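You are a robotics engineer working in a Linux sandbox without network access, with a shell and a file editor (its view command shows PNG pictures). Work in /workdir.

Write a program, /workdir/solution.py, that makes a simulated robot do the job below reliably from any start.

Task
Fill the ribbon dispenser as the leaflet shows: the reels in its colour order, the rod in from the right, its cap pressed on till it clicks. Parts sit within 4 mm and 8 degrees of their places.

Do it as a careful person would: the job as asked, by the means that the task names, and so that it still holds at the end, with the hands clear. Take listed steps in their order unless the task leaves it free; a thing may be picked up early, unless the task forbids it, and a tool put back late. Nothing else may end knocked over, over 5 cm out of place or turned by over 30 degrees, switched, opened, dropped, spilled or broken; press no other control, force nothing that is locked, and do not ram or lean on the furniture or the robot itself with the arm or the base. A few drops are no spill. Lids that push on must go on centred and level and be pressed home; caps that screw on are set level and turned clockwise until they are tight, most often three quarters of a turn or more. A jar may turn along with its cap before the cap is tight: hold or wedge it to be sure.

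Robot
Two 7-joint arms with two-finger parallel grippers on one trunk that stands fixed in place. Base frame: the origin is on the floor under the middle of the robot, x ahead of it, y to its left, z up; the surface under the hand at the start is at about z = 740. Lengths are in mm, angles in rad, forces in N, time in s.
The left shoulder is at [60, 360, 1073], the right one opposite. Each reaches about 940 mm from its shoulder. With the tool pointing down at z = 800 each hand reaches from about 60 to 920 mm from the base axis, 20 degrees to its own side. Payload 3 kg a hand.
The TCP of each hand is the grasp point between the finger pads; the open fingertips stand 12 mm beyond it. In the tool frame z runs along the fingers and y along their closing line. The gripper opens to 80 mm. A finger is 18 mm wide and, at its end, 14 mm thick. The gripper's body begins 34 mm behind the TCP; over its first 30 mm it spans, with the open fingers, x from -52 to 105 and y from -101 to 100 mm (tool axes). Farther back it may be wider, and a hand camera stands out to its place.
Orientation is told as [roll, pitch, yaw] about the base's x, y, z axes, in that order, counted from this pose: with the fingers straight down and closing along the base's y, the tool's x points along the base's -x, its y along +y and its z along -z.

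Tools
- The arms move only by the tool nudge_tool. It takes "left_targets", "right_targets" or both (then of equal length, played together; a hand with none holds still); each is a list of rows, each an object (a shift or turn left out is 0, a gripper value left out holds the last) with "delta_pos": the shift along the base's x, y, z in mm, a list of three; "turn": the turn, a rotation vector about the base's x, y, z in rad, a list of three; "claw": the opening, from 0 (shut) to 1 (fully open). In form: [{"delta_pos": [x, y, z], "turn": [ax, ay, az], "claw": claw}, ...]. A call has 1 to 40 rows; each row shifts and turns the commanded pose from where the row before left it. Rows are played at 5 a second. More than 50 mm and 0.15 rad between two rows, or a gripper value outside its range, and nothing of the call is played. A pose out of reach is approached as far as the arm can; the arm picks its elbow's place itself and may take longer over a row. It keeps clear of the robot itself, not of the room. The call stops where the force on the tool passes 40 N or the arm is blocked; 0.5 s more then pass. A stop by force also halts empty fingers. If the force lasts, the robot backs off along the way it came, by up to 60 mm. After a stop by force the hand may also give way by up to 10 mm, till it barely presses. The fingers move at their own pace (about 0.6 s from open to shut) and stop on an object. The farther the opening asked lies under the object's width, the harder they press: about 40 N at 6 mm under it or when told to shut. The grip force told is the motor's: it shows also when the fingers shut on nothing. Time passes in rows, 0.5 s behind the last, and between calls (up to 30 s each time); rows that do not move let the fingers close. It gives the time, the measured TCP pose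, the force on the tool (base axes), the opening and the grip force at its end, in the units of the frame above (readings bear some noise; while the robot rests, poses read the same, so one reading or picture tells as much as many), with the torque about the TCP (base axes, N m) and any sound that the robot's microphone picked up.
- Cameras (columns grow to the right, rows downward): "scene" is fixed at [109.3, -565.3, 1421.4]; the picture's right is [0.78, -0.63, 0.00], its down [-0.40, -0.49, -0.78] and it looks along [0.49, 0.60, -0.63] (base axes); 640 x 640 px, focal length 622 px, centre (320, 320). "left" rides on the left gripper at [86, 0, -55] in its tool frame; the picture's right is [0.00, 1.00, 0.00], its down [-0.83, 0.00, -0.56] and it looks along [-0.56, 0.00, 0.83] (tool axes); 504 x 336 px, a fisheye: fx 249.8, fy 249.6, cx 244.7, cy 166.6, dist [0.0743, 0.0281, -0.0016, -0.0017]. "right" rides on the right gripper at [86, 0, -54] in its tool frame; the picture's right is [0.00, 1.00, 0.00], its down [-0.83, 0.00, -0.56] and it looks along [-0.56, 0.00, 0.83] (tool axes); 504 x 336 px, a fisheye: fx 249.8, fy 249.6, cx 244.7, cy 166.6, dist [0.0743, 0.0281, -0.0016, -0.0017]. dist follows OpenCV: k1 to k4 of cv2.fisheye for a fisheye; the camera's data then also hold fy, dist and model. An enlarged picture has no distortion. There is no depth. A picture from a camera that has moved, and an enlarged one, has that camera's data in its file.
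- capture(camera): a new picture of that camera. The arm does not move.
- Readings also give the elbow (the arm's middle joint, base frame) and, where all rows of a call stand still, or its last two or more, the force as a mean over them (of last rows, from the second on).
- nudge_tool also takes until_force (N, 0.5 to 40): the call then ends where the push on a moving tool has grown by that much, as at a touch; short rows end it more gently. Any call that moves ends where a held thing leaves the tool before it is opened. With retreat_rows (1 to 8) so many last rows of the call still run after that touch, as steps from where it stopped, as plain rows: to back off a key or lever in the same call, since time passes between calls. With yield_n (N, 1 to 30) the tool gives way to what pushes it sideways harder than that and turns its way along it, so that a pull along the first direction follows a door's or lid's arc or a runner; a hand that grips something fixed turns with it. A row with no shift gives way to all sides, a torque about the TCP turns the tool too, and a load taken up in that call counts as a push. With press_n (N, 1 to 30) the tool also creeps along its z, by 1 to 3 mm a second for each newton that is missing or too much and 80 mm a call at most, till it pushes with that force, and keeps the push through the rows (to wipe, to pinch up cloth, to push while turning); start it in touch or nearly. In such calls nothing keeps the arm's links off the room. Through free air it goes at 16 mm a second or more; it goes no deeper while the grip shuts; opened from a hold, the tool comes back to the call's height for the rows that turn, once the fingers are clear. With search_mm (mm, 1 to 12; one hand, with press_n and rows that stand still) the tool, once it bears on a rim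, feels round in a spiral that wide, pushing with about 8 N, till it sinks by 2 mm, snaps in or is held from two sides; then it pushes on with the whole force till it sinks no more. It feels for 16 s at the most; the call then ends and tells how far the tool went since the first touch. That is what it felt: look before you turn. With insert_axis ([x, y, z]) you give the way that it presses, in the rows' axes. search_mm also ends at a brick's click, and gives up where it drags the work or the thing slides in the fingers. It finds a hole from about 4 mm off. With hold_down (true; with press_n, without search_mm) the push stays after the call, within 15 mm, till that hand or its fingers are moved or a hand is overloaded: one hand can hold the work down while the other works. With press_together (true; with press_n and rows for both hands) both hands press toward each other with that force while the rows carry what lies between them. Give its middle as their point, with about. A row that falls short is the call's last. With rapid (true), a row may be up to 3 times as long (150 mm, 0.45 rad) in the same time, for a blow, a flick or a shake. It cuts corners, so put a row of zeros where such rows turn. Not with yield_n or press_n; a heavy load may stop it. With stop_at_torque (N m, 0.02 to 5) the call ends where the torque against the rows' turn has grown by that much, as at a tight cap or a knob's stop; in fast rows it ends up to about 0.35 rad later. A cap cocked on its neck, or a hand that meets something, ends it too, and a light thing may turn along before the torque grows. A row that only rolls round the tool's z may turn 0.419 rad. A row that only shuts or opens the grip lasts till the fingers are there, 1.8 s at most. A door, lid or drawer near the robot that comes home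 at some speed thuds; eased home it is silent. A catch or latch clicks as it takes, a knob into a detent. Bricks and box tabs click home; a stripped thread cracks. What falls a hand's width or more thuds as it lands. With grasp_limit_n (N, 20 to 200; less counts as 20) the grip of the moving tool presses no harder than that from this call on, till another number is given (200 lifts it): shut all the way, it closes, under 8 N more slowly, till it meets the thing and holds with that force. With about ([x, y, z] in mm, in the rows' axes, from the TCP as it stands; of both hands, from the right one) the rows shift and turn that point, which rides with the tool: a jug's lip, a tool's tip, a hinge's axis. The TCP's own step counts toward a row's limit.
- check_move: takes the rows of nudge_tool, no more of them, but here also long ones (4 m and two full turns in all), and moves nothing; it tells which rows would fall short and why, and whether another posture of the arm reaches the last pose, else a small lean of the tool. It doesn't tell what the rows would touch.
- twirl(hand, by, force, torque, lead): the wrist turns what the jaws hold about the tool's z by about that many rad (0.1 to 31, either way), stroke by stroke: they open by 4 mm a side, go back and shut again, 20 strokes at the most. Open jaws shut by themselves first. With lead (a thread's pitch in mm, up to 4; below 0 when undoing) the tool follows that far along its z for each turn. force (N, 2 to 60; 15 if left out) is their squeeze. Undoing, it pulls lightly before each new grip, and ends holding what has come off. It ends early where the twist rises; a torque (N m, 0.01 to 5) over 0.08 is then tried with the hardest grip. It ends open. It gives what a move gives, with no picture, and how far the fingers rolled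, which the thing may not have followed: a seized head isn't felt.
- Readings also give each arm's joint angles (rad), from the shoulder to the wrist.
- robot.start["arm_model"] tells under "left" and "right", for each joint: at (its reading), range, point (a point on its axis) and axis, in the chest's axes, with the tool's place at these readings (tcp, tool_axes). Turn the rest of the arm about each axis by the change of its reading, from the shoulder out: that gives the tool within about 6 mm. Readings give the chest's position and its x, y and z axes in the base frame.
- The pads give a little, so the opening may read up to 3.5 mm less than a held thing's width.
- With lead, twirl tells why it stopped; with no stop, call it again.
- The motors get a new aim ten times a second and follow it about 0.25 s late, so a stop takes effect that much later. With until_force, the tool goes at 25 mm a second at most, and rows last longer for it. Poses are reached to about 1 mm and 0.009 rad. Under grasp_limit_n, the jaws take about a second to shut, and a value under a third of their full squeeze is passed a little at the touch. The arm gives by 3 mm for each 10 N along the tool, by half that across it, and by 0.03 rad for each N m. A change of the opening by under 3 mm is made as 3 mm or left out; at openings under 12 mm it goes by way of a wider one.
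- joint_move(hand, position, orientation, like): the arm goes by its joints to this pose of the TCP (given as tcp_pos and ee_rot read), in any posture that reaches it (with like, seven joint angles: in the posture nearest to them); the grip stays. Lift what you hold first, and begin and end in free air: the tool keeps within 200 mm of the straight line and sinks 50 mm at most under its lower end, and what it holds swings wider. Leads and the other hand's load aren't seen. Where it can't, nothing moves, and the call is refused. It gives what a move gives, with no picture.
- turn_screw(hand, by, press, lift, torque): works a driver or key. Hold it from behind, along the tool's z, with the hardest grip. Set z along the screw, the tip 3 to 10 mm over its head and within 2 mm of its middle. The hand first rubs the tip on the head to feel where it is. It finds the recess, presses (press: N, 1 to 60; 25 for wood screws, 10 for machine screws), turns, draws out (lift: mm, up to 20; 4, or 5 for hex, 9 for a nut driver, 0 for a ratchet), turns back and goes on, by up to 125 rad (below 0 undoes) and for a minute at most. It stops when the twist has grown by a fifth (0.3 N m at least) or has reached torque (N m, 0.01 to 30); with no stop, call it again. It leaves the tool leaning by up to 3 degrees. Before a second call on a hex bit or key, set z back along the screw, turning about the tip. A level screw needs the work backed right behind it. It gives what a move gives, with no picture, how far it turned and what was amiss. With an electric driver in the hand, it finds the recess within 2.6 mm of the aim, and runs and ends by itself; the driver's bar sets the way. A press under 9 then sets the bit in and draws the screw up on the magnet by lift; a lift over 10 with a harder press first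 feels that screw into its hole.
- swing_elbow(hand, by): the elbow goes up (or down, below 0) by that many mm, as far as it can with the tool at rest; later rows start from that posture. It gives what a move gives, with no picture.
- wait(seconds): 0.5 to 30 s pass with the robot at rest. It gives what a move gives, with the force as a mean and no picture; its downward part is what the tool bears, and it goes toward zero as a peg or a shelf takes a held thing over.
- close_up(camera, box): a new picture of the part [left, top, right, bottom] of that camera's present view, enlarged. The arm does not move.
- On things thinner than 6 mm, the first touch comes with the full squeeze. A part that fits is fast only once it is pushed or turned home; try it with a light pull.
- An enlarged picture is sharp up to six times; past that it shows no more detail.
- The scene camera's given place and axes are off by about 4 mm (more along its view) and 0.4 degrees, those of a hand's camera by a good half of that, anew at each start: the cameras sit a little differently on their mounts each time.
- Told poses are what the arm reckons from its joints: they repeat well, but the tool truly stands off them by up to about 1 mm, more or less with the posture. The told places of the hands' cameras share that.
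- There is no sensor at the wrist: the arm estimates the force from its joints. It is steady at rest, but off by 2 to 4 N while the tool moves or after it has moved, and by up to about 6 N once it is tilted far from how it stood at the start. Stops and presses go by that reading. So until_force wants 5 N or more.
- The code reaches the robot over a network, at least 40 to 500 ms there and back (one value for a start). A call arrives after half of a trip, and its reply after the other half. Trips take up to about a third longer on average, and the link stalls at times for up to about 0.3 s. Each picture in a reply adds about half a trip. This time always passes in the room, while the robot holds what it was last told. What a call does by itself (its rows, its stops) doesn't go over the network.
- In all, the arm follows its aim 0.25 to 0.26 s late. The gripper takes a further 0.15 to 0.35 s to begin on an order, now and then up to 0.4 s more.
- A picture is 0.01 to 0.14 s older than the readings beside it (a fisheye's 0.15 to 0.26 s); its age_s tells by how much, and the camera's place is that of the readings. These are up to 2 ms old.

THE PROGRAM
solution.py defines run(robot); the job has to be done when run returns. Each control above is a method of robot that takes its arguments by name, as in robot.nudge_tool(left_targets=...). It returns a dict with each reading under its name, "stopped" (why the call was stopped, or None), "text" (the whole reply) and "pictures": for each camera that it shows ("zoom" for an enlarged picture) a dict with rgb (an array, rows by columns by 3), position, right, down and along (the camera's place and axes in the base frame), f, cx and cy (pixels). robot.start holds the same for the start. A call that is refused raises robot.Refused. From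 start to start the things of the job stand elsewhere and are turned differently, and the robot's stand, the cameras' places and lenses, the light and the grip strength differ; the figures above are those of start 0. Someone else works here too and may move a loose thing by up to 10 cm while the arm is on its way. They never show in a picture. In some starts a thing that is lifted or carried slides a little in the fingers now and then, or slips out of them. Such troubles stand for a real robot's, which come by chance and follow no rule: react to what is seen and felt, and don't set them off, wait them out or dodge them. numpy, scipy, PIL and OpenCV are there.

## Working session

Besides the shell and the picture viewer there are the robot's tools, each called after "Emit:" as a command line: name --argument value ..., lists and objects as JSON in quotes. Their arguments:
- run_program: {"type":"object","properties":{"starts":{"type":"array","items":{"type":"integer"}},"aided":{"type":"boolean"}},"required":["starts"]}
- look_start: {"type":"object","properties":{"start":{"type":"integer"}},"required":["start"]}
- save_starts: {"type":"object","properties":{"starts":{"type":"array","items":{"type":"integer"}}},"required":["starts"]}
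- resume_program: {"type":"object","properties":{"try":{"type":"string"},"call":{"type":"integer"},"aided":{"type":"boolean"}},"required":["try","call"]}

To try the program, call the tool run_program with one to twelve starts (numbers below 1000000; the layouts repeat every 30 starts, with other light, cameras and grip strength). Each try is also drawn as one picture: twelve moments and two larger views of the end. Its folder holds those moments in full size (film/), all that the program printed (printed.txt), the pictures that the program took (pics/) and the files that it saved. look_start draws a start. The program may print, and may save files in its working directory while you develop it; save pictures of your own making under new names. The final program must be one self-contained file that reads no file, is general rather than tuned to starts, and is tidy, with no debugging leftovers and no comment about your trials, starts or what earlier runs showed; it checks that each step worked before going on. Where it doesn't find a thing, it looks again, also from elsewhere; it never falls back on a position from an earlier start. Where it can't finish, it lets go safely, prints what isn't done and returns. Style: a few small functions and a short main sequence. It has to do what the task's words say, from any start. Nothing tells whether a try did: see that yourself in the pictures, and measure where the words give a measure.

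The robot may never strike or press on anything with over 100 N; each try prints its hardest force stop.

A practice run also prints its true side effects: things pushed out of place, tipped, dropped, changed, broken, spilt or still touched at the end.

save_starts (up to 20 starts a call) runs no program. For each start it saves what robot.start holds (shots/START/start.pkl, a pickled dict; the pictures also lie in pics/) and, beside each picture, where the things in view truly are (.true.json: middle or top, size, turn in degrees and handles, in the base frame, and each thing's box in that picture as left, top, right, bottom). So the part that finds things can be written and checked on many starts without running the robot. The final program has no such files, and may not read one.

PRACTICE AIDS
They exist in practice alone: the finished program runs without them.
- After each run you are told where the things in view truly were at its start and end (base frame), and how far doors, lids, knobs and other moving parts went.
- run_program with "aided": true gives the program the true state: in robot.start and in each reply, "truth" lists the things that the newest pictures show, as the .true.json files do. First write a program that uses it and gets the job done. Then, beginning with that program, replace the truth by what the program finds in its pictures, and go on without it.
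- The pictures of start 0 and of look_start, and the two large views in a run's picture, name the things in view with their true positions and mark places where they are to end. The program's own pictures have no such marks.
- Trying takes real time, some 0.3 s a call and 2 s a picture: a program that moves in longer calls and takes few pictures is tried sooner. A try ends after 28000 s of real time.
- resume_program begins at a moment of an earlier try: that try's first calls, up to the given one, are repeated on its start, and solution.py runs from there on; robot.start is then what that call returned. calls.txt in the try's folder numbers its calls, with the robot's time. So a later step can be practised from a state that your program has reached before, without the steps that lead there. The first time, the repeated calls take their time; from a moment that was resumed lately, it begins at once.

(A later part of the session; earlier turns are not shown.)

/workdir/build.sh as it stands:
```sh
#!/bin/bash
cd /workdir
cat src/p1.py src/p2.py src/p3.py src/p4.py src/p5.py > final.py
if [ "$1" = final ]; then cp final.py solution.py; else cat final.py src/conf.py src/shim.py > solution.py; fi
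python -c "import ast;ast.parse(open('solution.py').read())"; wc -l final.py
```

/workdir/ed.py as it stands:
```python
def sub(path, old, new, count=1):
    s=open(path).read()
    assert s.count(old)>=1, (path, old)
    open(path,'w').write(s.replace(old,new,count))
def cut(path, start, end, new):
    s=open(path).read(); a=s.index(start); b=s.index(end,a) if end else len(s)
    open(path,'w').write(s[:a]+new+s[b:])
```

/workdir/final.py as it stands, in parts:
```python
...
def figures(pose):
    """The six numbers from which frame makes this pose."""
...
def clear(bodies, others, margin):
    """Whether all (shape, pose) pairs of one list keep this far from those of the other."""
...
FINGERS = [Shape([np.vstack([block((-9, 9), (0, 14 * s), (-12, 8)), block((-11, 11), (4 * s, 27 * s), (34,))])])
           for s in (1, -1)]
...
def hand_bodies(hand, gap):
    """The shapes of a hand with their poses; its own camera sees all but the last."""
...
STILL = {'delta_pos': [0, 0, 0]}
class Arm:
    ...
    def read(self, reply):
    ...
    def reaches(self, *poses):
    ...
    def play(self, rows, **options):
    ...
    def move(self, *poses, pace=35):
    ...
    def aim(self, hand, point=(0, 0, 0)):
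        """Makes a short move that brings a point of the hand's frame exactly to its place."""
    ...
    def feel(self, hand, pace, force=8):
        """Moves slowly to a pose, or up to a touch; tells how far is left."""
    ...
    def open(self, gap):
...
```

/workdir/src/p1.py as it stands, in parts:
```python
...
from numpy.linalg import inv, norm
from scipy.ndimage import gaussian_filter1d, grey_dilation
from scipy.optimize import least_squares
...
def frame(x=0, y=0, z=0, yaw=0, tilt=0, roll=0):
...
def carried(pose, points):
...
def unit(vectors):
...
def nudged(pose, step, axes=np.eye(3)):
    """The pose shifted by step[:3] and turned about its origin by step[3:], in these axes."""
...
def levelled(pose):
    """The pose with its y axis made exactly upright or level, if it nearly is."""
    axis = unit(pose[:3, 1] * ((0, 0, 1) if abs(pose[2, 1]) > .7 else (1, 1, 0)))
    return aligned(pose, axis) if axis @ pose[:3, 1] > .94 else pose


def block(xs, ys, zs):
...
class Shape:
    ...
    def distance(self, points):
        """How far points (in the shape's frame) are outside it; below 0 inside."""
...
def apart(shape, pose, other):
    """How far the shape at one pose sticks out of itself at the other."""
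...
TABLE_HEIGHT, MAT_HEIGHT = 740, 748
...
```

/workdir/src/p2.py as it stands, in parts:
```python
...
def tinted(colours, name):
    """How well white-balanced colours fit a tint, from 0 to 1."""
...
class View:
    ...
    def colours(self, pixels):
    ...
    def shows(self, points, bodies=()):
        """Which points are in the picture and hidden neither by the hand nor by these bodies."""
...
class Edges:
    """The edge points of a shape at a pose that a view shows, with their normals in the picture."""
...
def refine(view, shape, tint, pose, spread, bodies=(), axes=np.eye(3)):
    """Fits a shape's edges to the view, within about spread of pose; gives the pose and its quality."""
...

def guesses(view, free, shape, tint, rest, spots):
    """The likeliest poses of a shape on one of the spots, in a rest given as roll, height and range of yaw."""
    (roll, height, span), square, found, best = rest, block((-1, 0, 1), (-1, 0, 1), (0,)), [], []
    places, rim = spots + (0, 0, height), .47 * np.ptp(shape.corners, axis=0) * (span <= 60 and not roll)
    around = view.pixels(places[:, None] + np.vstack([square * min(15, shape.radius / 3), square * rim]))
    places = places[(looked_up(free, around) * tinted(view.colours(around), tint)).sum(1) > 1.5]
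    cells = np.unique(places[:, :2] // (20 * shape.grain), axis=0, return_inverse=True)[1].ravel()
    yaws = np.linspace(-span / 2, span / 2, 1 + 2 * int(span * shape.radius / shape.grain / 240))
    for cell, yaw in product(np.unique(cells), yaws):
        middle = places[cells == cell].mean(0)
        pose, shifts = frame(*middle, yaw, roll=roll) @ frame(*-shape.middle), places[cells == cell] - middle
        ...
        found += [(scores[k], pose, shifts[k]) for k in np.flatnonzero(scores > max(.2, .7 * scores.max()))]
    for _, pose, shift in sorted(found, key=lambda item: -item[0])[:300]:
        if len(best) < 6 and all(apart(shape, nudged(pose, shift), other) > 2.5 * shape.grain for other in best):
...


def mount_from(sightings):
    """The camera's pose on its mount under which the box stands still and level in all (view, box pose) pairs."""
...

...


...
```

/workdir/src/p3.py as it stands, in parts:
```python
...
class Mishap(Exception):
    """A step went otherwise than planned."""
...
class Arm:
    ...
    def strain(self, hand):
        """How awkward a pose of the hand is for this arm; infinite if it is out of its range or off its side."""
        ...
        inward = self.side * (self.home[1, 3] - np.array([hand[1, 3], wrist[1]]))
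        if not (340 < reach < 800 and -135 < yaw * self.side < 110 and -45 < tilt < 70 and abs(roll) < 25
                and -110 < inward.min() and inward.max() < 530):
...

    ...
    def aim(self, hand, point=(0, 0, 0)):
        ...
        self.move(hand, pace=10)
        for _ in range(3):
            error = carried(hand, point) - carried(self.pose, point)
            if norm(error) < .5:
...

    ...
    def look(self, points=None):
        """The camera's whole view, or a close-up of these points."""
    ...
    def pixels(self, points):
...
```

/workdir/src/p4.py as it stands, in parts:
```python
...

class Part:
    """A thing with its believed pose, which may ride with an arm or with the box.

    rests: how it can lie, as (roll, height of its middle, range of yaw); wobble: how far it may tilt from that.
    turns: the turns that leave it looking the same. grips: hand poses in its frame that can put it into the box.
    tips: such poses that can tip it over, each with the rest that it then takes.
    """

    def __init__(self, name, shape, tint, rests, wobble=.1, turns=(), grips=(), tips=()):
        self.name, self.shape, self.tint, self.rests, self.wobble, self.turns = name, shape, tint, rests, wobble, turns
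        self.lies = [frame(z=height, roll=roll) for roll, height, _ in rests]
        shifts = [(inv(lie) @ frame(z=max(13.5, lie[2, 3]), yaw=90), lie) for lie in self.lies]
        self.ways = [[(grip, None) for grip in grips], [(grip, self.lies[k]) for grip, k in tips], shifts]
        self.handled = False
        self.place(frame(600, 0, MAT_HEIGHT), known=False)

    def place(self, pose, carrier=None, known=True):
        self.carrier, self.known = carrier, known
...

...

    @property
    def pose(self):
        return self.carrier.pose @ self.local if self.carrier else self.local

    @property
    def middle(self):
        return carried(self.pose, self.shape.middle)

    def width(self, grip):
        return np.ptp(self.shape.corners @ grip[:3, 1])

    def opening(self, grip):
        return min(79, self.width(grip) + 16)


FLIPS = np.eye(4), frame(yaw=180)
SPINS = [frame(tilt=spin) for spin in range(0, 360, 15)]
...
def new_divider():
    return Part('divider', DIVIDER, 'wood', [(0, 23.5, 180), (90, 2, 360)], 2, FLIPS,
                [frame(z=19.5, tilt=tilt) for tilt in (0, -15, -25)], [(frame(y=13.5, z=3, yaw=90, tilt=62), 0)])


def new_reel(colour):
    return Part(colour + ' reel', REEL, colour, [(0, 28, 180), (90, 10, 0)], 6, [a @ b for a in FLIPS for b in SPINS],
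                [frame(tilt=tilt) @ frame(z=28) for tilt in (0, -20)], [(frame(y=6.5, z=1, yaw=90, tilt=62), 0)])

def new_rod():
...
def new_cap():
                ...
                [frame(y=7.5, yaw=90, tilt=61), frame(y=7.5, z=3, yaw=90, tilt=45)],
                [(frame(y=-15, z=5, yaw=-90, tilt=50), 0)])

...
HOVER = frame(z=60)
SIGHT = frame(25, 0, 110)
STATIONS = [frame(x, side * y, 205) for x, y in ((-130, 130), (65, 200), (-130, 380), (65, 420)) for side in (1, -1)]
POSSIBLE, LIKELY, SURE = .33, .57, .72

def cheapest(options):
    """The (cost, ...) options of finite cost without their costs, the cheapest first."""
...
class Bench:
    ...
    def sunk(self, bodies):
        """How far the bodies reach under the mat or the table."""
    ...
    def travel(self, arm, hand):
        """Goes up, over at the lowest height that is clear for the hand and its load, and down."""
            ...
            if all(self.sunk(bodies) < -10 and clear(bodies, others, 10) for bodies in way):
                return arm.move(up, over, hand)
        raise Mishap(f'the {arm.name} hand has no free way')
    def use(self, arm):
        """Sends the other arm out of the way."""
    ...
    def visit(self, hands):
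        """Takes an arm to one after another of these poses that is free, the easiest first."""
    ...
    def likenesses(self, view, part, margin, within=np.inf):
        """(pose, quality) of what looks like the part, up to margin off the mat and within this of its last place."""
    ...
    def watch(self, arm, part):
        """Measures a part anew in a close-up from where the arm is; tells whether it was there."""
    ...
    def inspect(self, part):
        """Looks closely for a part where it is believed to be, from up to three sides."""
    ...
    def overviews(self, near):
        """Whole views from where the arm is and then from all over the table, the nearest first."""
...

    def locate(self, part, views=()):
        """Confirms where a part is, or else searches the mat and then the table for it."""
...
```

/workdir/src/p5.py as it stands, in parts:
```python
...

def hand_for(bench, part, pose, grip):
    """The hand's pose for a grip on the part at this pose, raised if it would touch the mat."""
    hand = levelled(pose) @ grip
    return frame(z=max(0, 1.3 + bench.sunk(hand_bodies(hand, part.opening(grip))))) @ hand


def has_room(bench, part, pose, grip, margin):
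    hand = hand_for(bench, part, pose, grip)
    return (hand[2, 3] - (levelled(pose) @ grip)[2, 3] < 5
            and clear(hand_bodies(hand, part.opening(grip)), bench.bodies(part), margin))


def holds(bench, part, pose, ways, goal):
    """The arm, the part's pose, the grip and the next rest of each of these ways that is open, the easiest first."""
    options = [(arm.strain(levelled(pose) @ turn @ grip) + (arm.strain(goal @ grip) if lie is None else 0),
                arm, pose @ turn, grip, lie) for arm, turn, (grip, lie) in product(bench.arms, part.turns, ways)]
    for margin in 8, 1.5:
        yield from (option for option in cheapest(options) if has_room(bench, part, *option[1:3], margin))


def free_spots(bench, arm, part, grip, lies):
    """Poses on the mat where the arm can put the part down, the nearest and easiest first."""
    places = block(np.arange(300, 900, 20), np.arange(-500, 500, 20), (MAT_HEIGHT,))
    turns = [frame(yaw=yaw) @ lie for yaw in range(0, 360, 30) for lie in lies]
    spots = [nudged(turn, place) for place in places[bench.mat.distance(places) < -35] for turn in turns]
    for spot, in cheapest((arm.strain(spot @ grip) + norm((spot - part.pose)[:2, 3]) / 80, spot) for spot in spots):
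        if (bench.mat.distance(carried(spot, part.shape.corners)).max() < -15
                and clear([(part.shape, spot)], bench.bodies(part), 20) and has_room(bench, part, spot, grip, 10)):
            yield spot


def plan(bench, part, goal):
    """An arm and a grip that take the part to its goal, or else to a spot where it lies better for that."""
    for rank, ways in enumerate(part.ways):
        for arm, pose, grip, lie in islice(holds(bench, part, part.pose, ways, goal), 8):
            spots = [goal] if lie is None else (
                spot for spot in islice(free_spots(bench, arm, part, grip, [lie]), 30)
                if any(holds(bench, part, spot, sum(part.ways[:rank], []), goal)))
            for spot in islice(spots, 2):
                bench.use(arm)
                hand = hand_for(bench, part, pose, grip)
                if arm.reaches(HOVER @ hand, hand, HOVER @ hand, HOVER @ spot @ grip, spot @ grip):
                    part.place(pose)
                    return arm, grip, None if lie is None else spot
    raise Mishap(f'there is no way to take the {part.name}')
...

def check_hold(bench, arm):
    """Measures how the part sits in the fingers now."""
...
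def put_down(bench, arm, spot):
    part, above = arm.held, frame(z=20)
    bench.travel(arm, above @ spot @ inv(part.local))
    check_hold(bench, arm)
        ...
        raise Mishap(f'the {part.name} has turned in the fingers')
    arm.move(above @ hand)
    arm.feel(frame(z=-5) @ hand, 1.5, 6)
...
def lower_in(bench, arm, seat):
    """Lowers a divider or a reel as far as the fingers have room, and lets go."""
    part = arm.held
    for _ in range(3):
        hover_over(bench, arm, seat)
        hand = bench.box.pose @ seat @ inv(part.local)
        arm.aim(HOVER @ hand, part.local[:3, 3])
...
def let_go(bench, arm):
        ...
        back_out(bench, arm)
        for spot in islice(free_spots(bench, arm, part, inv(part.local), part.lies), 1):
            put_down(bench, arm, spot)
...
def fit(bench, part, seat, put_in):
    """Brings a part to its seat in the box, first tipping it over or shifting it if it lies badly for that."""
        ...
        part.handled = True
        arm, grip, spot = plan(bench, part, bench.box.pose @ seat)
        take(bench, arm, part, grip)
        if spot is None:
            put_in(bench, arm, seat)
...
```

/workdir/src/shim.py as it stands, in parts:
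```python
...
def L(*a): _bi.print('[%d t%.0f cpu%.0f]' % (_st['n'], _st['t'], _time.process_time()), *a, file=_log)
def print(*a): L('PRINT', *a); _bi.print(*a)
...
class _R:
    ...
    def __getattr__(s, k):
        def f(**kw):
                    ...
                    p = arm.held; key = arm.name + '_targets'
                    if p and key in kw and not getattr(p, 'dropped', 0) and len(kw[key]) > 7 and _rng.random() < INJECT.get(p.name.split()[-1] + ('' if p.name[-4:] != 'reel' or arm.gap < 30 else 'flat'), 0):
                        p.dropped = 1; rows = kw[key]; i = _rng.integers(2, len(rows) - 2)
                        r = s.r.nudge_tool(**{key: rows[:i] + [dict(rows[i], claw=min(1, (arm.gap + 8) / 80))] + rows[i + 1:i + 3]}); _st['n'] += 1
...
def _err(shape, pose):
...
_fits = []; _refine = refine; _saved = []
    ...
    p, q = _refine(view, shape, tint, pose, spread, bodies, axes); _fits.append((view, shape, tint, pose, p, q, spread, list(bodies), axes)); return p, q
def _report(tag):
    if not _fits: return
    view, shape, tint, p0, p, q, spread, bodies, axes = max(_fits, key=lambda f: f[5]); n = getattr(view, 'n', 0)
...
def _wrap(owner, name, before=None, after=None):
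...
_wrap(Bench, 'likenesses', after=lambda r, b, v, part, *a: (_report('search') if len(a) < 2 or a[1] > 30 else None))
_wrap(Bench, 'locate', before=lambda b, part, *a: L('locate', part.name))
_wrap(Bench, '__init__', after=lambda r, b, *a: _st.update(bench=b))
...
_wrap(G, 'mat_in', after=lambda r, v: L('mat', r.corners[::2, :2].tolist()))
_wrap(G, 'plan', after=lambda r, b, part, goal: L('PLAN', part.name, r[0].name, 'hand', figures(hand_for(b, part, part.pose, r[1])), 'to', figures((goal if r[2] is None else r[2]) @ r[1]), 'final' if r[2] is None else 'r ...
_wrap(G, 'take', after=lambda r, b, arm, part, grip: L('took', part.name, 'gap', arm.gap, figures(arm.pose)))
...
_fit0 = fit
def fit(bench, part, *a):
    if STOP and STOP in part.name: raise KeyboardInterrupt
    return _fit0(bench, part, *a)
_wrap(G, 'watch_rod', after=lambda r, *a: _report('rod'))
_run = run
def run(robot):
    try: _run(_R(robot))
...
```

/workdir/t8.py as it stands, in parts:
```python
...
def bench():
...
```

View /workdir/v/m.png

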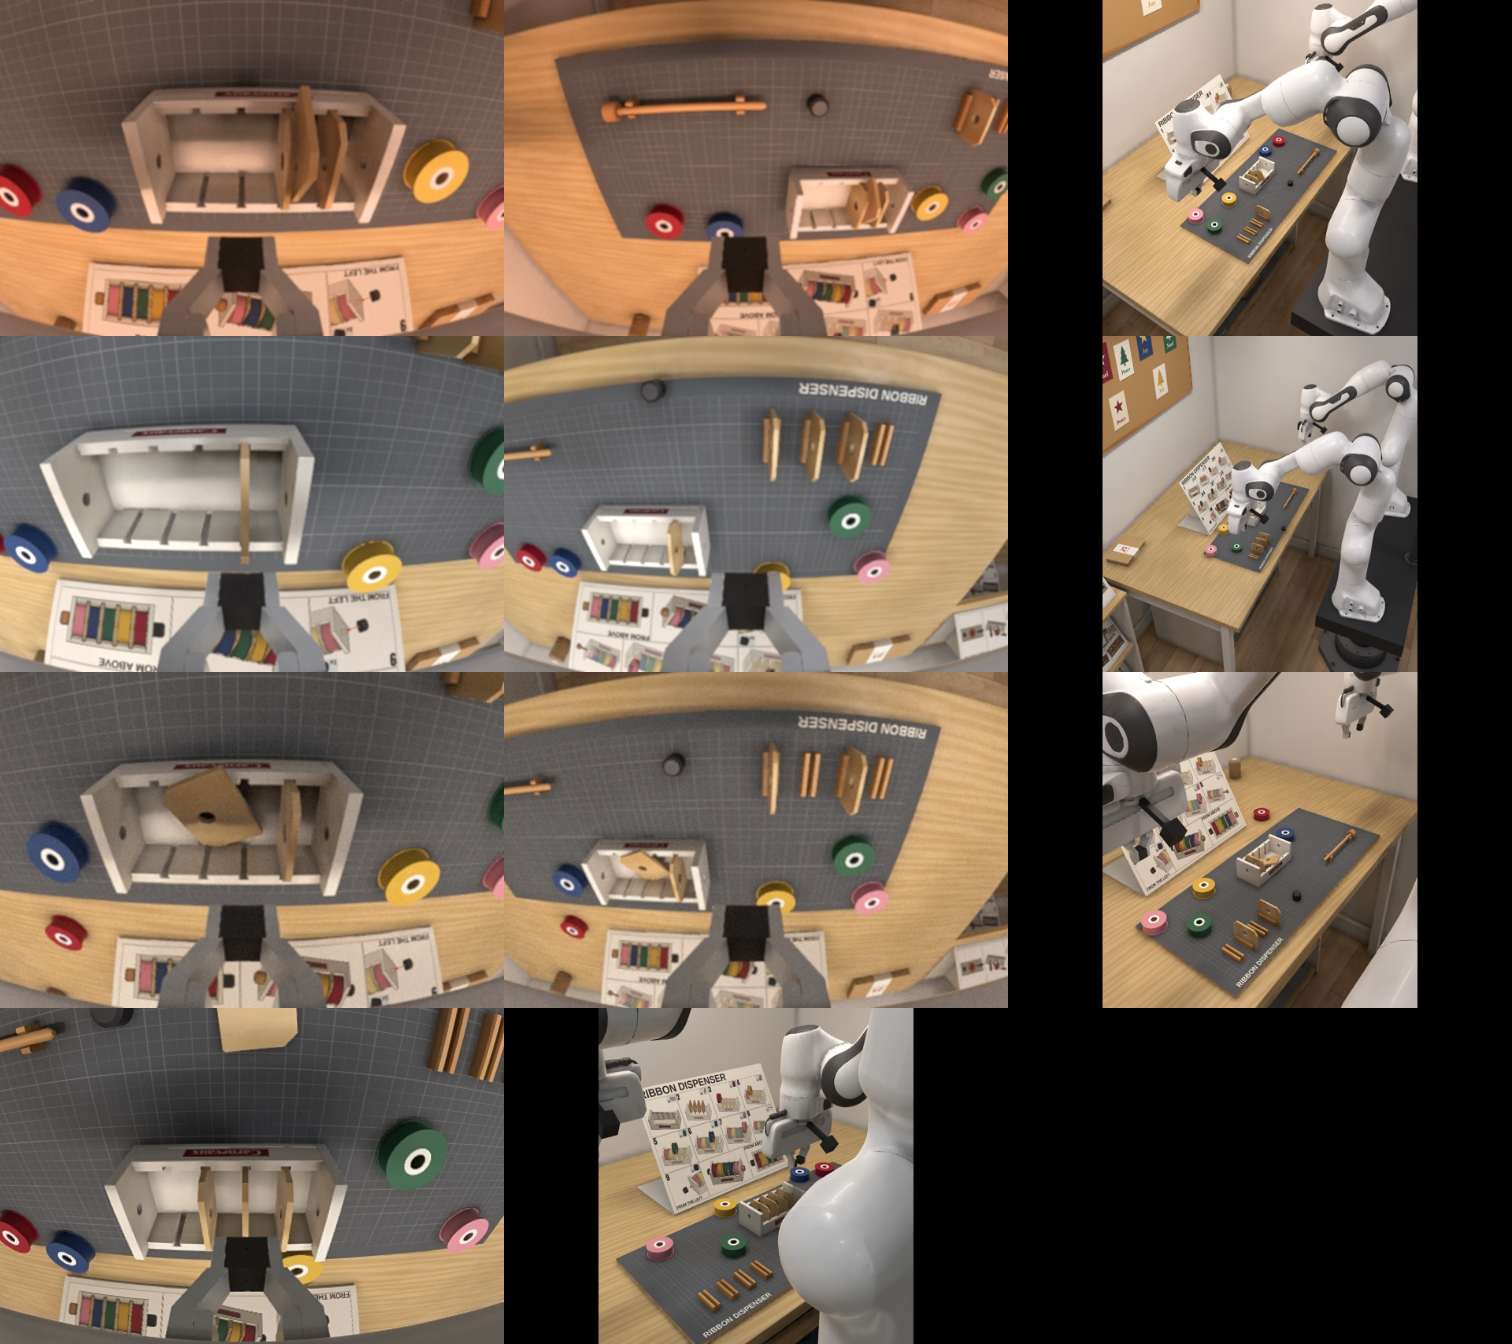

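```bash
cd /workdir && python - <<'E'
from ed import *
sub('src/p1.py','from scipy.ndimage import gaussian_filter1d, grey_dilation','from scipy.ndimage import gaussian_filter1d, grey_dilation, map_coordinates')
sub('src/p1.py','axis @ pose[:3, 1] > .94','axis @ pose[:3, 1] > .99')
sub('src/p2.py','''def mount_from(''','''def carved(views, bodies, tint, grid):
    """For each point of the grid, how well it has the tint in all views that show it; below 0 within the bodies."""
    fill = np.min([np.where(view.shows(grid, bodies), tinted(view.colours(view.pixels(grid)), tint), 2)
                   for view in views], axis=0)
    fill[fill > 1] = .5
    for shape, pose in bodies:
        fill[shape.distance(carried(inv(pose), grid)) < -1.5] = -1
    return fill


def tumbles(views, bodies, shape, tint, near):
    """The likeliest poses, turned any way, at which a shape near a point fills the space that has its tint."""
    corner, counts, random = np.r_[near[:2] - 110, MAT_HEIGHT], (74, 74, 32), np.random.default_rng(0)
    cells = block(*map(range, counts))
    fill = carved(views, bodies, tint, corner + 3 * cells)
    rim = np.flatnonzero((shape.first * shape.second).sum(1) < .85)
    rim = rim[::1 + len(rim) // 70]
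    probes = np.vstack([shape.points[rim] - shape.middle + mm * unit(shape.first + shape.second)[rim] for mm in (-2.5, 6)])

    def scores(states):
        points = Rotation.from_rotvec(states[:, 3:], degrees=True).as_matrix() @ probes.T + states[:, :3, None]
        inner, outer = np.hsplit(map_coordinates(fill.reshape(counts), points.swapaxes(0, 1) / 3, order=1), 2)
        return inner.mean(1) - .7 * np.maximum(outer, 0).mean(1)

    states = np.c_[3 * random.choice(cells[np.argsort(-fill)[:max(100, (fill > .6).sum())]], 30000),
                   Rotation.random(30000, random).as_rotvec(degrees=True)]
    for width, count in zip(np.geomspace(6, .7, 40), np.geomspace(400, 60, 40).astype(int)):
        states = states[np.argsort(-scores(states))[:count]]
        tries = states + random.normal(size=(20, count, 6)) * width * (1, 1, 1, 2, 2, 2) * (np.arange(20) > 0)[:, None, None]
        states = tries[scores(tries.reshape(-1, 6)).reshape(20, -1).argmax(0), np.arange(count)]
    return distinct(shape, [nudged(frame(*corner), state) @ frame(*-shape.middle) for state in states], 1.5)


def mount_from(''')
sub('src/p2.py','''def guesses(''','''def distinct(shape, poses, grains):
    """The first six poses of a shape that differ by so many of its grains."""
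    kept = []
    for pose in poses:
        if len(kept) < 6 and all(apart(shape, pose, other) > grains * shape.grain for other in kept):
            kept.append(pose)
    return kept


def guesses(''')
sub('src/p2.py','square, found, best = rest, block((-1, 0, 1), (-1, 0, 1), (0,)), [], []','square, found = rest, block((-1, 0, 1), (-1, 0, 1), (0,)), []')
cut('src/p2.py','    for _, pose, shift in sorted(found','def carved','''    found.sort(key=lambda item: -item[0])
    return distinct(shape, [nudged(pose, shift) for _, pose, shift in found[:300]], 2.5)


''')

# parts
cut('src/p4.py','        self.lies = [frame(z=height','        self.handled','''        lies = [frame(z=height, roll=roll) for roll, height, _ in rests]
        self.ways = [[(grip, None) for grip in grips], [(grip, lies[k]) for grip, k in tips]]
''')
sub('src/p4.py','''    def width(self, grip):''','''    @property
    def lie(self):
        """Its pose if it were set down at the origin, turned as it is now."""
        return nudged(self.pose, -np.r_[self.pose[:2, 3], carried(self.pose, self.shape.corners)[:, 2].min()])

    def pinches(self):
        """Grips along each of its axes, from all round, deep and shallow: to move it however it lies."""
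        for axis, spin, depth in product((frame(), frame(yaw=90), frame(roll=90)), SPINS, (33, 16, 8)):
            x, y, z = carried(inv(axis @ spin), self.shape.points).T
            reached = z > z.max() - depth
            grip = axis @ spin @ frame(x[reached].mean(), 0, z.max() + 12 - depth)
            padded = reached & (abs(x - x[reached].mean()) < 8) & (z < z.max() + 18 - depth)
            if padded.any() and min(y[padded].max(), -y[padded].min()) > self.width(grip) / 2 - .5 < 36:
                yield grip

    def width(self, grip):''')
sub('src/p4.py','for tilt in (0, -15, -25)]','for tilt in (0, -15, 15, -25)]')
sub('src/p4.py','for tilt in (0, -20)]','for tilt in (0, -20, 15)]')
sub('src/p3.py','abs(roll) < 25','abs(roll) < 38')
cut('src/p4.py','    def locate(self, part, views=()):','\n\n# ----','''    def find_fallen(self, part):
        """Looks from all round at the place where a part has fallen; tells whether it lies there, however turned."""
        self.inspect(self.box)
        hands = [frame(*part.middle[:2], MAT_HEIGHT + 40, *turn) @ SIGHT for turn in ALL_ROUND]
        views = [arm.look() for hand in hands for arm in islice(self.visit([hand]), 1)]
        fits, bodies = [], self.bodies(part)
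        for pose in tumbles(views, bodies, part.shape, part.tint, part.middle) if views else []:
            for view, width in zip(2 * views, np.geomspace(2, .5, 2 * len(views))):
                pose = refine(view, part.shape, part.tint, pose, width * np.array((1, 1, 1, 2, 2, 2)), bodies)[0]
            fits.append((pose, np.median([Edges(view, part.shape, part.tint, pose, bodies).quality() for view in views])))
        pose, quality = max(fits, key=lambda fit: fit[1], default=(None, 0))
        if quality > LIKELY:
            part.place(pose)
        return quality > LIKELY

    def search(self, part, views, margin):
        """Looks closely at what resembles a part in the views; tells whether it is found."""
        last = part.pose
        for view in views:
            for pose, _ in self.likenesses(view, part, margin)[:2]:
                part.place(pose, known=False)
                if self.inspect(part):
                    return True
                part.place(last, known=False)
        return False

    def locate(self, part, views=()):
        """Confirms where a part is, or else searches for it: where it may have fallen, on the mat, on the table."""
        if part.known and self.inspect(part):
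            return
        part.place(part.pose, known=False)
        if not (part.handled and self.find_fallen(part) or any(
                self.search(part, chain(views, self.overviews(part.middle)), margin)
                for margin in (10 if part.tint in ('wood', 'white') else 150, 500))):
            raise Mishap(f'the {part.name} cannot be found')
''')
sub('src/p4.py','POSSIBLE, LIKELY','ALL_ROUND = (-75, -25), (-40, -5), (0, -25), (0, 20), (40, -5), (75, -25)\nPOSSIBLE, LIKELY')

# plan
sub('src/p5.py','def free_spots(bench, arm, part, grip, lies):','def free_spots(bench, arm, part, grip, lie):')
sub('src/p5.py',"range(0, 360, 30) for lie in lies]","range(0, 360, 30)]")
cut('src/p5.py','def holds(bench','def free_spots','''def holds(bench, part, poses, ways, goal):
    """The arm, the part's pose, the grip and the next rest of each of these ways that is open, the easiest first."""
    options = [(arm.strain(pose @ grip) + (arm.strain(goal @ grip) if lie is None else 0), arm, pose, grip, lie)
               for arm, pose, (grip, lie) in product(bench.arms, poses, ways)]
    for margin in 8, 1.5:
        yield from (option for option in cheapest(options) if has_room(bench, part, *option[1:3], margin))


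''')
cut('src/p5.py','    for rank, ways in enumerate(part.ways):','            for spot in islice(spots, 2):','''    poses = [levelled(part.pose) @ turn for turn in part.turns]
    for rank in range(3):
        options = (holds(bench, part, poses, part.ways[rank], goal) if rank < 2 else
                   holds(bench, part, poses[:12], [(grip, True) for grip in part.pinches()], goal))
        for arm, pose, grip, lie in islice(options, 8):
            part.place(pose)
            spots = [goal] if lie is None else islice(free_spots(bench, arm, part, grip, lie if rank < 2 else part.lie), 30)
            if rank == 1:
                spots = (spot for spot in spots
                         if any(holds(bench, part, [spot @ turn for turn in part.turns], part.ways[0], goal)))
''')
sub('src/p5.py','''                    part.place(pose)
                    return arm''','''                    return arm''')
sub('src/p5.py','inv(part.local), part.lies)','inv(part.local), part.lie)')
sub('src/p5.py','''    for _ in range(3):
        bench.travel(arm, HOVER @ bench.box''','''    for _ in range(3):
        bench.travel(arm, HOVER @ bench.box''')
E
sed -n '/^def plan/,/^def take/p' src/p5.py
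```

```text
def plan(bench, part, goal):
    """An arm and a grip that take the part to its goal, or else to a spot where it lies better for that."""
    poses = [levelled(part.pose) @ turn for turn in part.turns]
    for rank in range(3):
        options = (holds(bench, part, poses, part.ways[rank], goal) if rank < 2 else
                   holds(bench, part, poses[:12], [(grip, True) for grip in part.pinches()], goal))
        for arm, pose, grip, lie in islice(options, 8):
            part.place(pose)
            spots = [goal] if lie is None else islice(free_spots(bench, arm, part, grip, lie if rank < 2 else part.lie), 30)
            if rank == 1:
                spots = (spot for spot in spots
                         if any(holds(bench, part, [spot @ turn for turn in part.turns], part.ways[0], goal)))
            for spot in islice(spots, 2):
                bench.use(arm)
                hand = hand_for(bench, part, pose, grip)
                if arm.reaches(HOVER @ hand, hand, HOVER @ hand, HOVER @ spot @ grip, spot @ grip):
                    return arm, grip, None if lie is None else spot
    raise Mishap(f'there is no way to take the {part.name}')


def take(bench, arm, part, grip):
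```

```bash
cd /workdir && python - <<'E'
from ed import *
cut('src/p5.py','def hand_for(bench','def check_hold','''def hand_for(bench, part, pose, grip):
    """The hand's pose for a grip on the part at this pose, raised if it would touch the mat."""
    hand = levelled(pose) @ grip
    return frame(z=max(0, 1.3 + bench.sunk(hand_bodies(hand, part.opening(grip))))) @ hand


def above(hand):
    """The pose from which a hand comes down square to its closing line."""
    return nudged(hand, unit((0, 0, 1) - hand[2, 1] * hand[:3, 1]) * HOVER[2, 3])


def has_room(bench, part, pose, grip, margin):
    hand = hand_for(bench, part, pose, grip)
    return (hand[2, 3] - (levelled(pose) @ grip)[2, 3] < 5
            and clear(hand_bodies(hand, part.opening(grip)), bench.bodies(part), margin))


def holds(bench, part, pose, grips, goal=None):
    """The eight easiest (arm, turned pose, grip) that have room at the part's pose and that reach the goal."""
    options = cheapest((arm.strain(turned @ grip) + (0 if goal is None else arm.strain(goal @ grip)), arm, turned, grip)
                       for turned in levelled(pose) @ part.turns for arm in bench.arms for grip in grips)
    return islice((option for margin in (8, 1.5) for option in options if has_room(bench, part, *option[1:], margin)), 8)


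def free_spots(bench, arm, part, grip, pose):
    """Poses on the mat, tilted like this one, where the arm can put the part; the nearest and easiest first."""
    places = block(np.arange(300, 900, 20), np.arange(-500, 500, 20), (MAT_HEIGHT,))
    lie = nudged(pose, -np.r_[pose[:2, 3], carried(pose, part.shape.corners)[:, 2].min()])
    turns = [frame(yaw=yaw) @ lie for yaw in range(0, 360, 30)]
    spots = [nudged(turn, place) for place in places[bench.mat.distance(places) < -35] for turn in turns]
    for spot, in cheapest((arm.strain(spot @ grip) + norm((spot - part.pose)[:2, 3]) / 80, spot) for spot in spots):
        if (bench.mat.distance(carried(spot, part.shape.corners)).max() < -15
                and clear([(part.shape, spot)], bench.bodies(part), 20) and has_room(bench, part, spot, grip, 10)):
            yield spot


def ways(bench, part, goal):
    """Holds on a part with where they take it: to the goal; else upright to a free spot; else there as it is."""
    for hold in holds(bench, part, part.pose, part.grips, goal):
        yield *hold, goal
    for arm, pose, grip in holds(bench, part, part.pose, part.tips):
        spots = islice(free_spots(bench, arm, part, grip, frame()), 30)
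        for spot in islice((spot for spot in spots if any(holds(bench, part, spot, part.grips, goal))), 2):
            yield arm, pose, grip, spot
    for arm, pose, grip in holds(bench, part, part.pose, list(part.pinches())):
        for spot in islice(free_spots(bench, arm, part, grip, pose), 2):
            yield arm, pose, grip, spot


def plan(bench, part, goal):
    """The arm, the grip and the end of the first way that is within reach."""
    for arm, pose, grip, spot in ways(bench, part, goal):
        bench.use(arm)
        hand = hand_for(bench, part, pose, grip)
        if arm.reaches(above(hand), hand, HOVER @ hand, HOVER @ spot @ grip, spot @ grip):
            part.place(pose)
            return arm, grip, spot
    raise Mishap(f'there is no way to take the {part.name}')


def take(bench, arm, part, grip):
    """Looks at the part once more from above it, then feels down to it and grips it."""
    hand = hand_for(bench, part, part.pose, grip)
    bench.travel(arm, above(hand))
    arm.open(part.opening(grip))
    if not bench.watch(arm, part) or apart(FINGERS[0], hand_for(bench, part, part.pose, grip), hand) > 10:
        raise Mishap(f'the {part.name} has moved')
    hand = hand_for(bench, part, part.pose, grip)
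    arm.aim(above(hand))
    if arm.feel(hand, 5) > 3:
        raise Mishap(f'the fingers met something on the way to the {part.name}')
    arm.aim(hand)
    arm.play([{'claw': 0}] + 3 * [STILL])
    if not max(1.5, part.width(grip) - 6) < arm.gap < part.width(grip) + 3:
        arm.open(part.opening(grip))
        raise Mishap(f'the fingers missed the {part.name}')
    part.place(levelled(part.pose), arm)
    part.local[1, 3], arm.held, arm.held_gap = 0, part, arm.gap


''')
sub('src/p5.py','''    part, above = arm.held, frame(z=20)
    bench.travel(arm, above @ spot''','''    part, raised = arm.held, frame(z=20)
    bench.travel(arm, raised @ spot''')
sub('src/p5.py','arm.move(above @ hand)','arm.move(raised @ hand)')
sub('src/p5.py','inv(part.local), part.lie)','inv(part.local), part.pose)')
sub('src/p5.py','''    part = arm.held
    for _ in range(3):
        hover_over''','''    part = arm.held
    bench.travel(arm, bench.box.pose @ frame(x=-70) @ HOVER @ seat @ inv(part.local))  # Not over the other parts.
    for _ in range(3):
        hover_over''')
sub('src/p5.py','''        arm, grip, spot = plan(bench, part, bench.box.pose @ seat)
        take(bench, arm, part, grip)
        if spot is None:''','''        goal = bench.box.pose @ seat
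        arm, grip, spot = plan(bench, part, goal)
        take(bench, arm, part, grip)
        if spot is goal:''')
cut('src/p4.py','class Part:','    def place(self','''class Part:
    """A thing with its believed pose, which may ride with an arm or with the box.

    rests: how it can lie, as (roll, height of its middle, range of yaw); wobble: how far it may tilt from that.
    turns: the turns that leave it looking the same.
    grips, tips: poses of the hand in its frame that can put it into the box, or tip it upright.
    """

    def __init__(self, name, shape, tint, rests, wobble=.1, turns=(), grips=(), tips=()):
        self.name, self.shape, self.tint, self.rests, self.wobble = name, shape, tint, rests, wobble
        self.turns, self.grips, self.tips, self.handled = turns, grips, tips, False
        self.place(frame(600, 0, MAT_HEIGHT), known=False)

''')
cut('src/p4.py','    @property\n    def lie(self):','    def pinches','')
sub('src/p4.py','[(frame(y=13.5, z=3, yaw=90, tilt=62), 0)]','[frame(y=13.5, z=3, yaw=90, tilt=62)]')
sub('src/p4.py','[(frame(y=6.5, z=1, yaw=90, tilt=62), 0)]','[frame(y=6.5, z=1, yaw=90, tilt=62)]')
sub('src/p4.py','[(frame(y=-15, z=5, yaw=-90, tilt=50), 0)]','[frame(y=-15, z=5, yaw=-90, tilt=50)]')
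sub('src/p4.py','''        for axis, spin, depth in product((frame(), frame(yaw=90), frame(roll=90)), SPINS, (33, 16, 8)):''','''        axes = [frame(yaw=90)] if len(self.turns) > 2 else [frame(), frame(yaw=90), frame(roll=90)]
        for axis, spin, depth in product(axes, SPINS, (33, 16, 8)):''')
sub('src/shim.py',"figures((goal if r[2] is None else r[2]) @ r[1]), 'final' if r[2] is None else 'regrasp'","figures(r[2] @ r[1]), 'final' if r[2] is goal else 'regrasp', 'w %.0f' % part.width(r[1])")
sub('src/shim.py',"_wrap(Bench, 'locate',","""_wrap(Bench, 'find_fallen', after=lambda r, b, part: (_fits.clear(), L('FALLEN', r, figures(inv(b.box.pose) @ part.pose), _err(part.shape, part.pose))))
_tumbles = tumbles; _cases = []
def tumbles(views, bodies, shape, tint, near):
    names = {id(v): k for k, v in globals().items() if isinstance(v, Shape)}; names.update({id(f): 'FINGERS[%d]' % k for k, f in enumerate(FINGERS)})
    _cases.append(dict(views=[dict(n=v.n, mount=inv(v.told) @ v.camera, grey=v.grey0, hand=[(names[id(a)], b) for a, b in v.bodies]) for v in views], bodies=[(names[id(a)], b) for a, b in bodies], shape=names[id(shape)], tint=tint, near=near, truth=_st['truth']))
    _pk.dump(_cases, open('cases.pkl', 'wb'))
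    return _tumbles(views, bodies, shape, tint, near)
_wrap(Bench, 'locate',""")
sub('src/shim.py',"def _report(tag):\n","def _report(tag):\n")
sub('src/shim.py',"    if STOP and STOP in part.name: raise KeyboardInterrupt\n    return _fit0(bench, part, *a)","""    if STOP and STOP in part.name: raise KeyboardInterrupt
    try: return _fit0(bench, part, *a)
    except Mishap as m:
        if 'cannot be found' in str(m) and QUICK: raise KeyboardInterrupt
        raise""")
E
cat > src/conf.py <<'E'

INJECT = {'divider': .6}; STOP = 'reel'; QUICK = True
E
./build.sh; cat > t19.py <<'E'
import time
exec(open('final.py').read())
np.set_printoptions(precision=1,suppress=True,linewidth=200)
for p in new_divider(),new_reel('red'),new_cap(),new_rod():
    G=list(p.pinches()); print(p.name,len(G),len(p.turns),sorted({round(p.width(g)) for g in G}))
    if p.name!='divider':
        for g in G[:14]: print('   ',g[:3,3],g[:3,2].round(2))
E
python t19.py
```

```text
1193 final.py
divider 193 2 [4, 47, 64]
red reel 30 48 [56]
    [-0.  -0.6  9. ] [0.  0.3 1. ]
    [-0.  -0.6  9.7] [0.  0.5 0.9]
    [-0.  -0.5  8.7] [0.  0.7 0.7]
    [-0.  -0.2  3.6] [0.  0.9 0.5]
    [-0.  -4.1 -0.7] [0.  1.  0.3]
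    [ 0.  12.   4.8] [0.  1.  0.3]
    [ -0. -11.  -0.] [0. 1. 0.]
    [ 0.  6. -0.] [0. 1. 0.]
    [ 0. 14.  0.] [0. 1. 0.]
    [-0.  -4.1  0.7] [ 0.   1.  -0.3]
    [ 0.  12.  -4.8] [ 0.   1.  -0.3]
    [-0.  -0.2 -3.6] [ 0.   0.9 -0.5]
    [-0.  -0.5 -8.7] [ 0.   0.7 -0.7]
    [-0.  -0.6 -9.7] [ 0.   0.5 -0.9]
cap 66 24 [22]
    [0.  0.2 7. ] [0. 0. 1.]
    [-0.  -2.  -8.7] [0.  0.3 1. ]
    [0.  1.8 7.9] [0.  0.3 1. ]
    [ 0.   3.9 15.6] [0.  0.3 1. ]
    [-0.  -4.  -7.5] [0.  0.5 0.9]
    [0.  4.2 7.4] [0.  0.5 0.9]
    [ 0.   7.4 14.7] [0.  0.5 0.9]
    [-0.  -6.2 -6.5] [0.  0.7 0.7]
    [0.  5.8 5.6] [0.  0.7 0.7]
    [ 0.  10.7 11.9] [0.  0.7 0.7]
    [-0.  -7.9 -4.8] [0.  0.9 0.5]
    [0.  6.7 3.9] [0.  0.9 0.5]
    [ 0.  13.5  8.1] [0.  0.9 0.5]
    [-0.  -9.9 -2.7] [0.  1.  0.3]
rod 31 24 [22]
    [ 0.   1.8 -8.9] [-0.  -0.3 -1. ]
    [ -0.   -3.1 -15.9] [-0.  -0.3 -1. ]
    [ 0.  11.9  3. ] [-0.  -0.5 -0.9]
    [-0.  -3.3 -7.9] [-0.  -0.5 -0.9]
    [ -0.   -7.9 -14.5] [-0.  -0.5 -0.9]
    [0.  9.5 3.2] [-0.  -0.7 -0.7]
    [-0.  -5.5 -5.9] [-0.  -0.7 -0.7]
    [ -0.  -11.1 -11.5] [-0.  -0.7 -0.7]
    [0.  9.1 2.7] [-0.  -0.9 -0.5]
    [-0.  -6.6 -4.2] [-0.  -0.9 -0.5]
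    [ -0.  -13.9  -7.5] [-0.  -0.9 -0.5]
    [ 0.  10.1  1.8] [-0.  -1.  -0.3]
    [-0.  -6.5 -2. ] [-0.  -1.  -0.3]
    [ -0.  -14.5  -3. ] [-0.  -1.  -0.3]
```

```bash
cd /workdir && python - <<'E'
from ed import *
sub('src/p4.py','''        axes = [frame(yaw=90)] if len(self.turns) > 2 else [frame(), frame(yaw=90), frame(roll=90)]
        for axis, spin, depth in product(axes, SPINS, (33, 16, 8)):''','''        for axis, spin, depth in product((frame(), frame(yaw=90), frame(roll=90)), SPINS, (33, 16, 8)):''')
sub('src/shim.py','i = _rng.integers(2, len(rows) - 2)','i = _rng.integers(0, len(rows) - 3)')
sub('src/shim.py','len(kw[key]) > 7','len(kw[key]) > 5')
E
cat > src/conf.py <<'E'

INJECT = {'divider': .45}; STOP = 'reel'; QUICK = True
E
./build.sh
```

```text
1192 final.py
```

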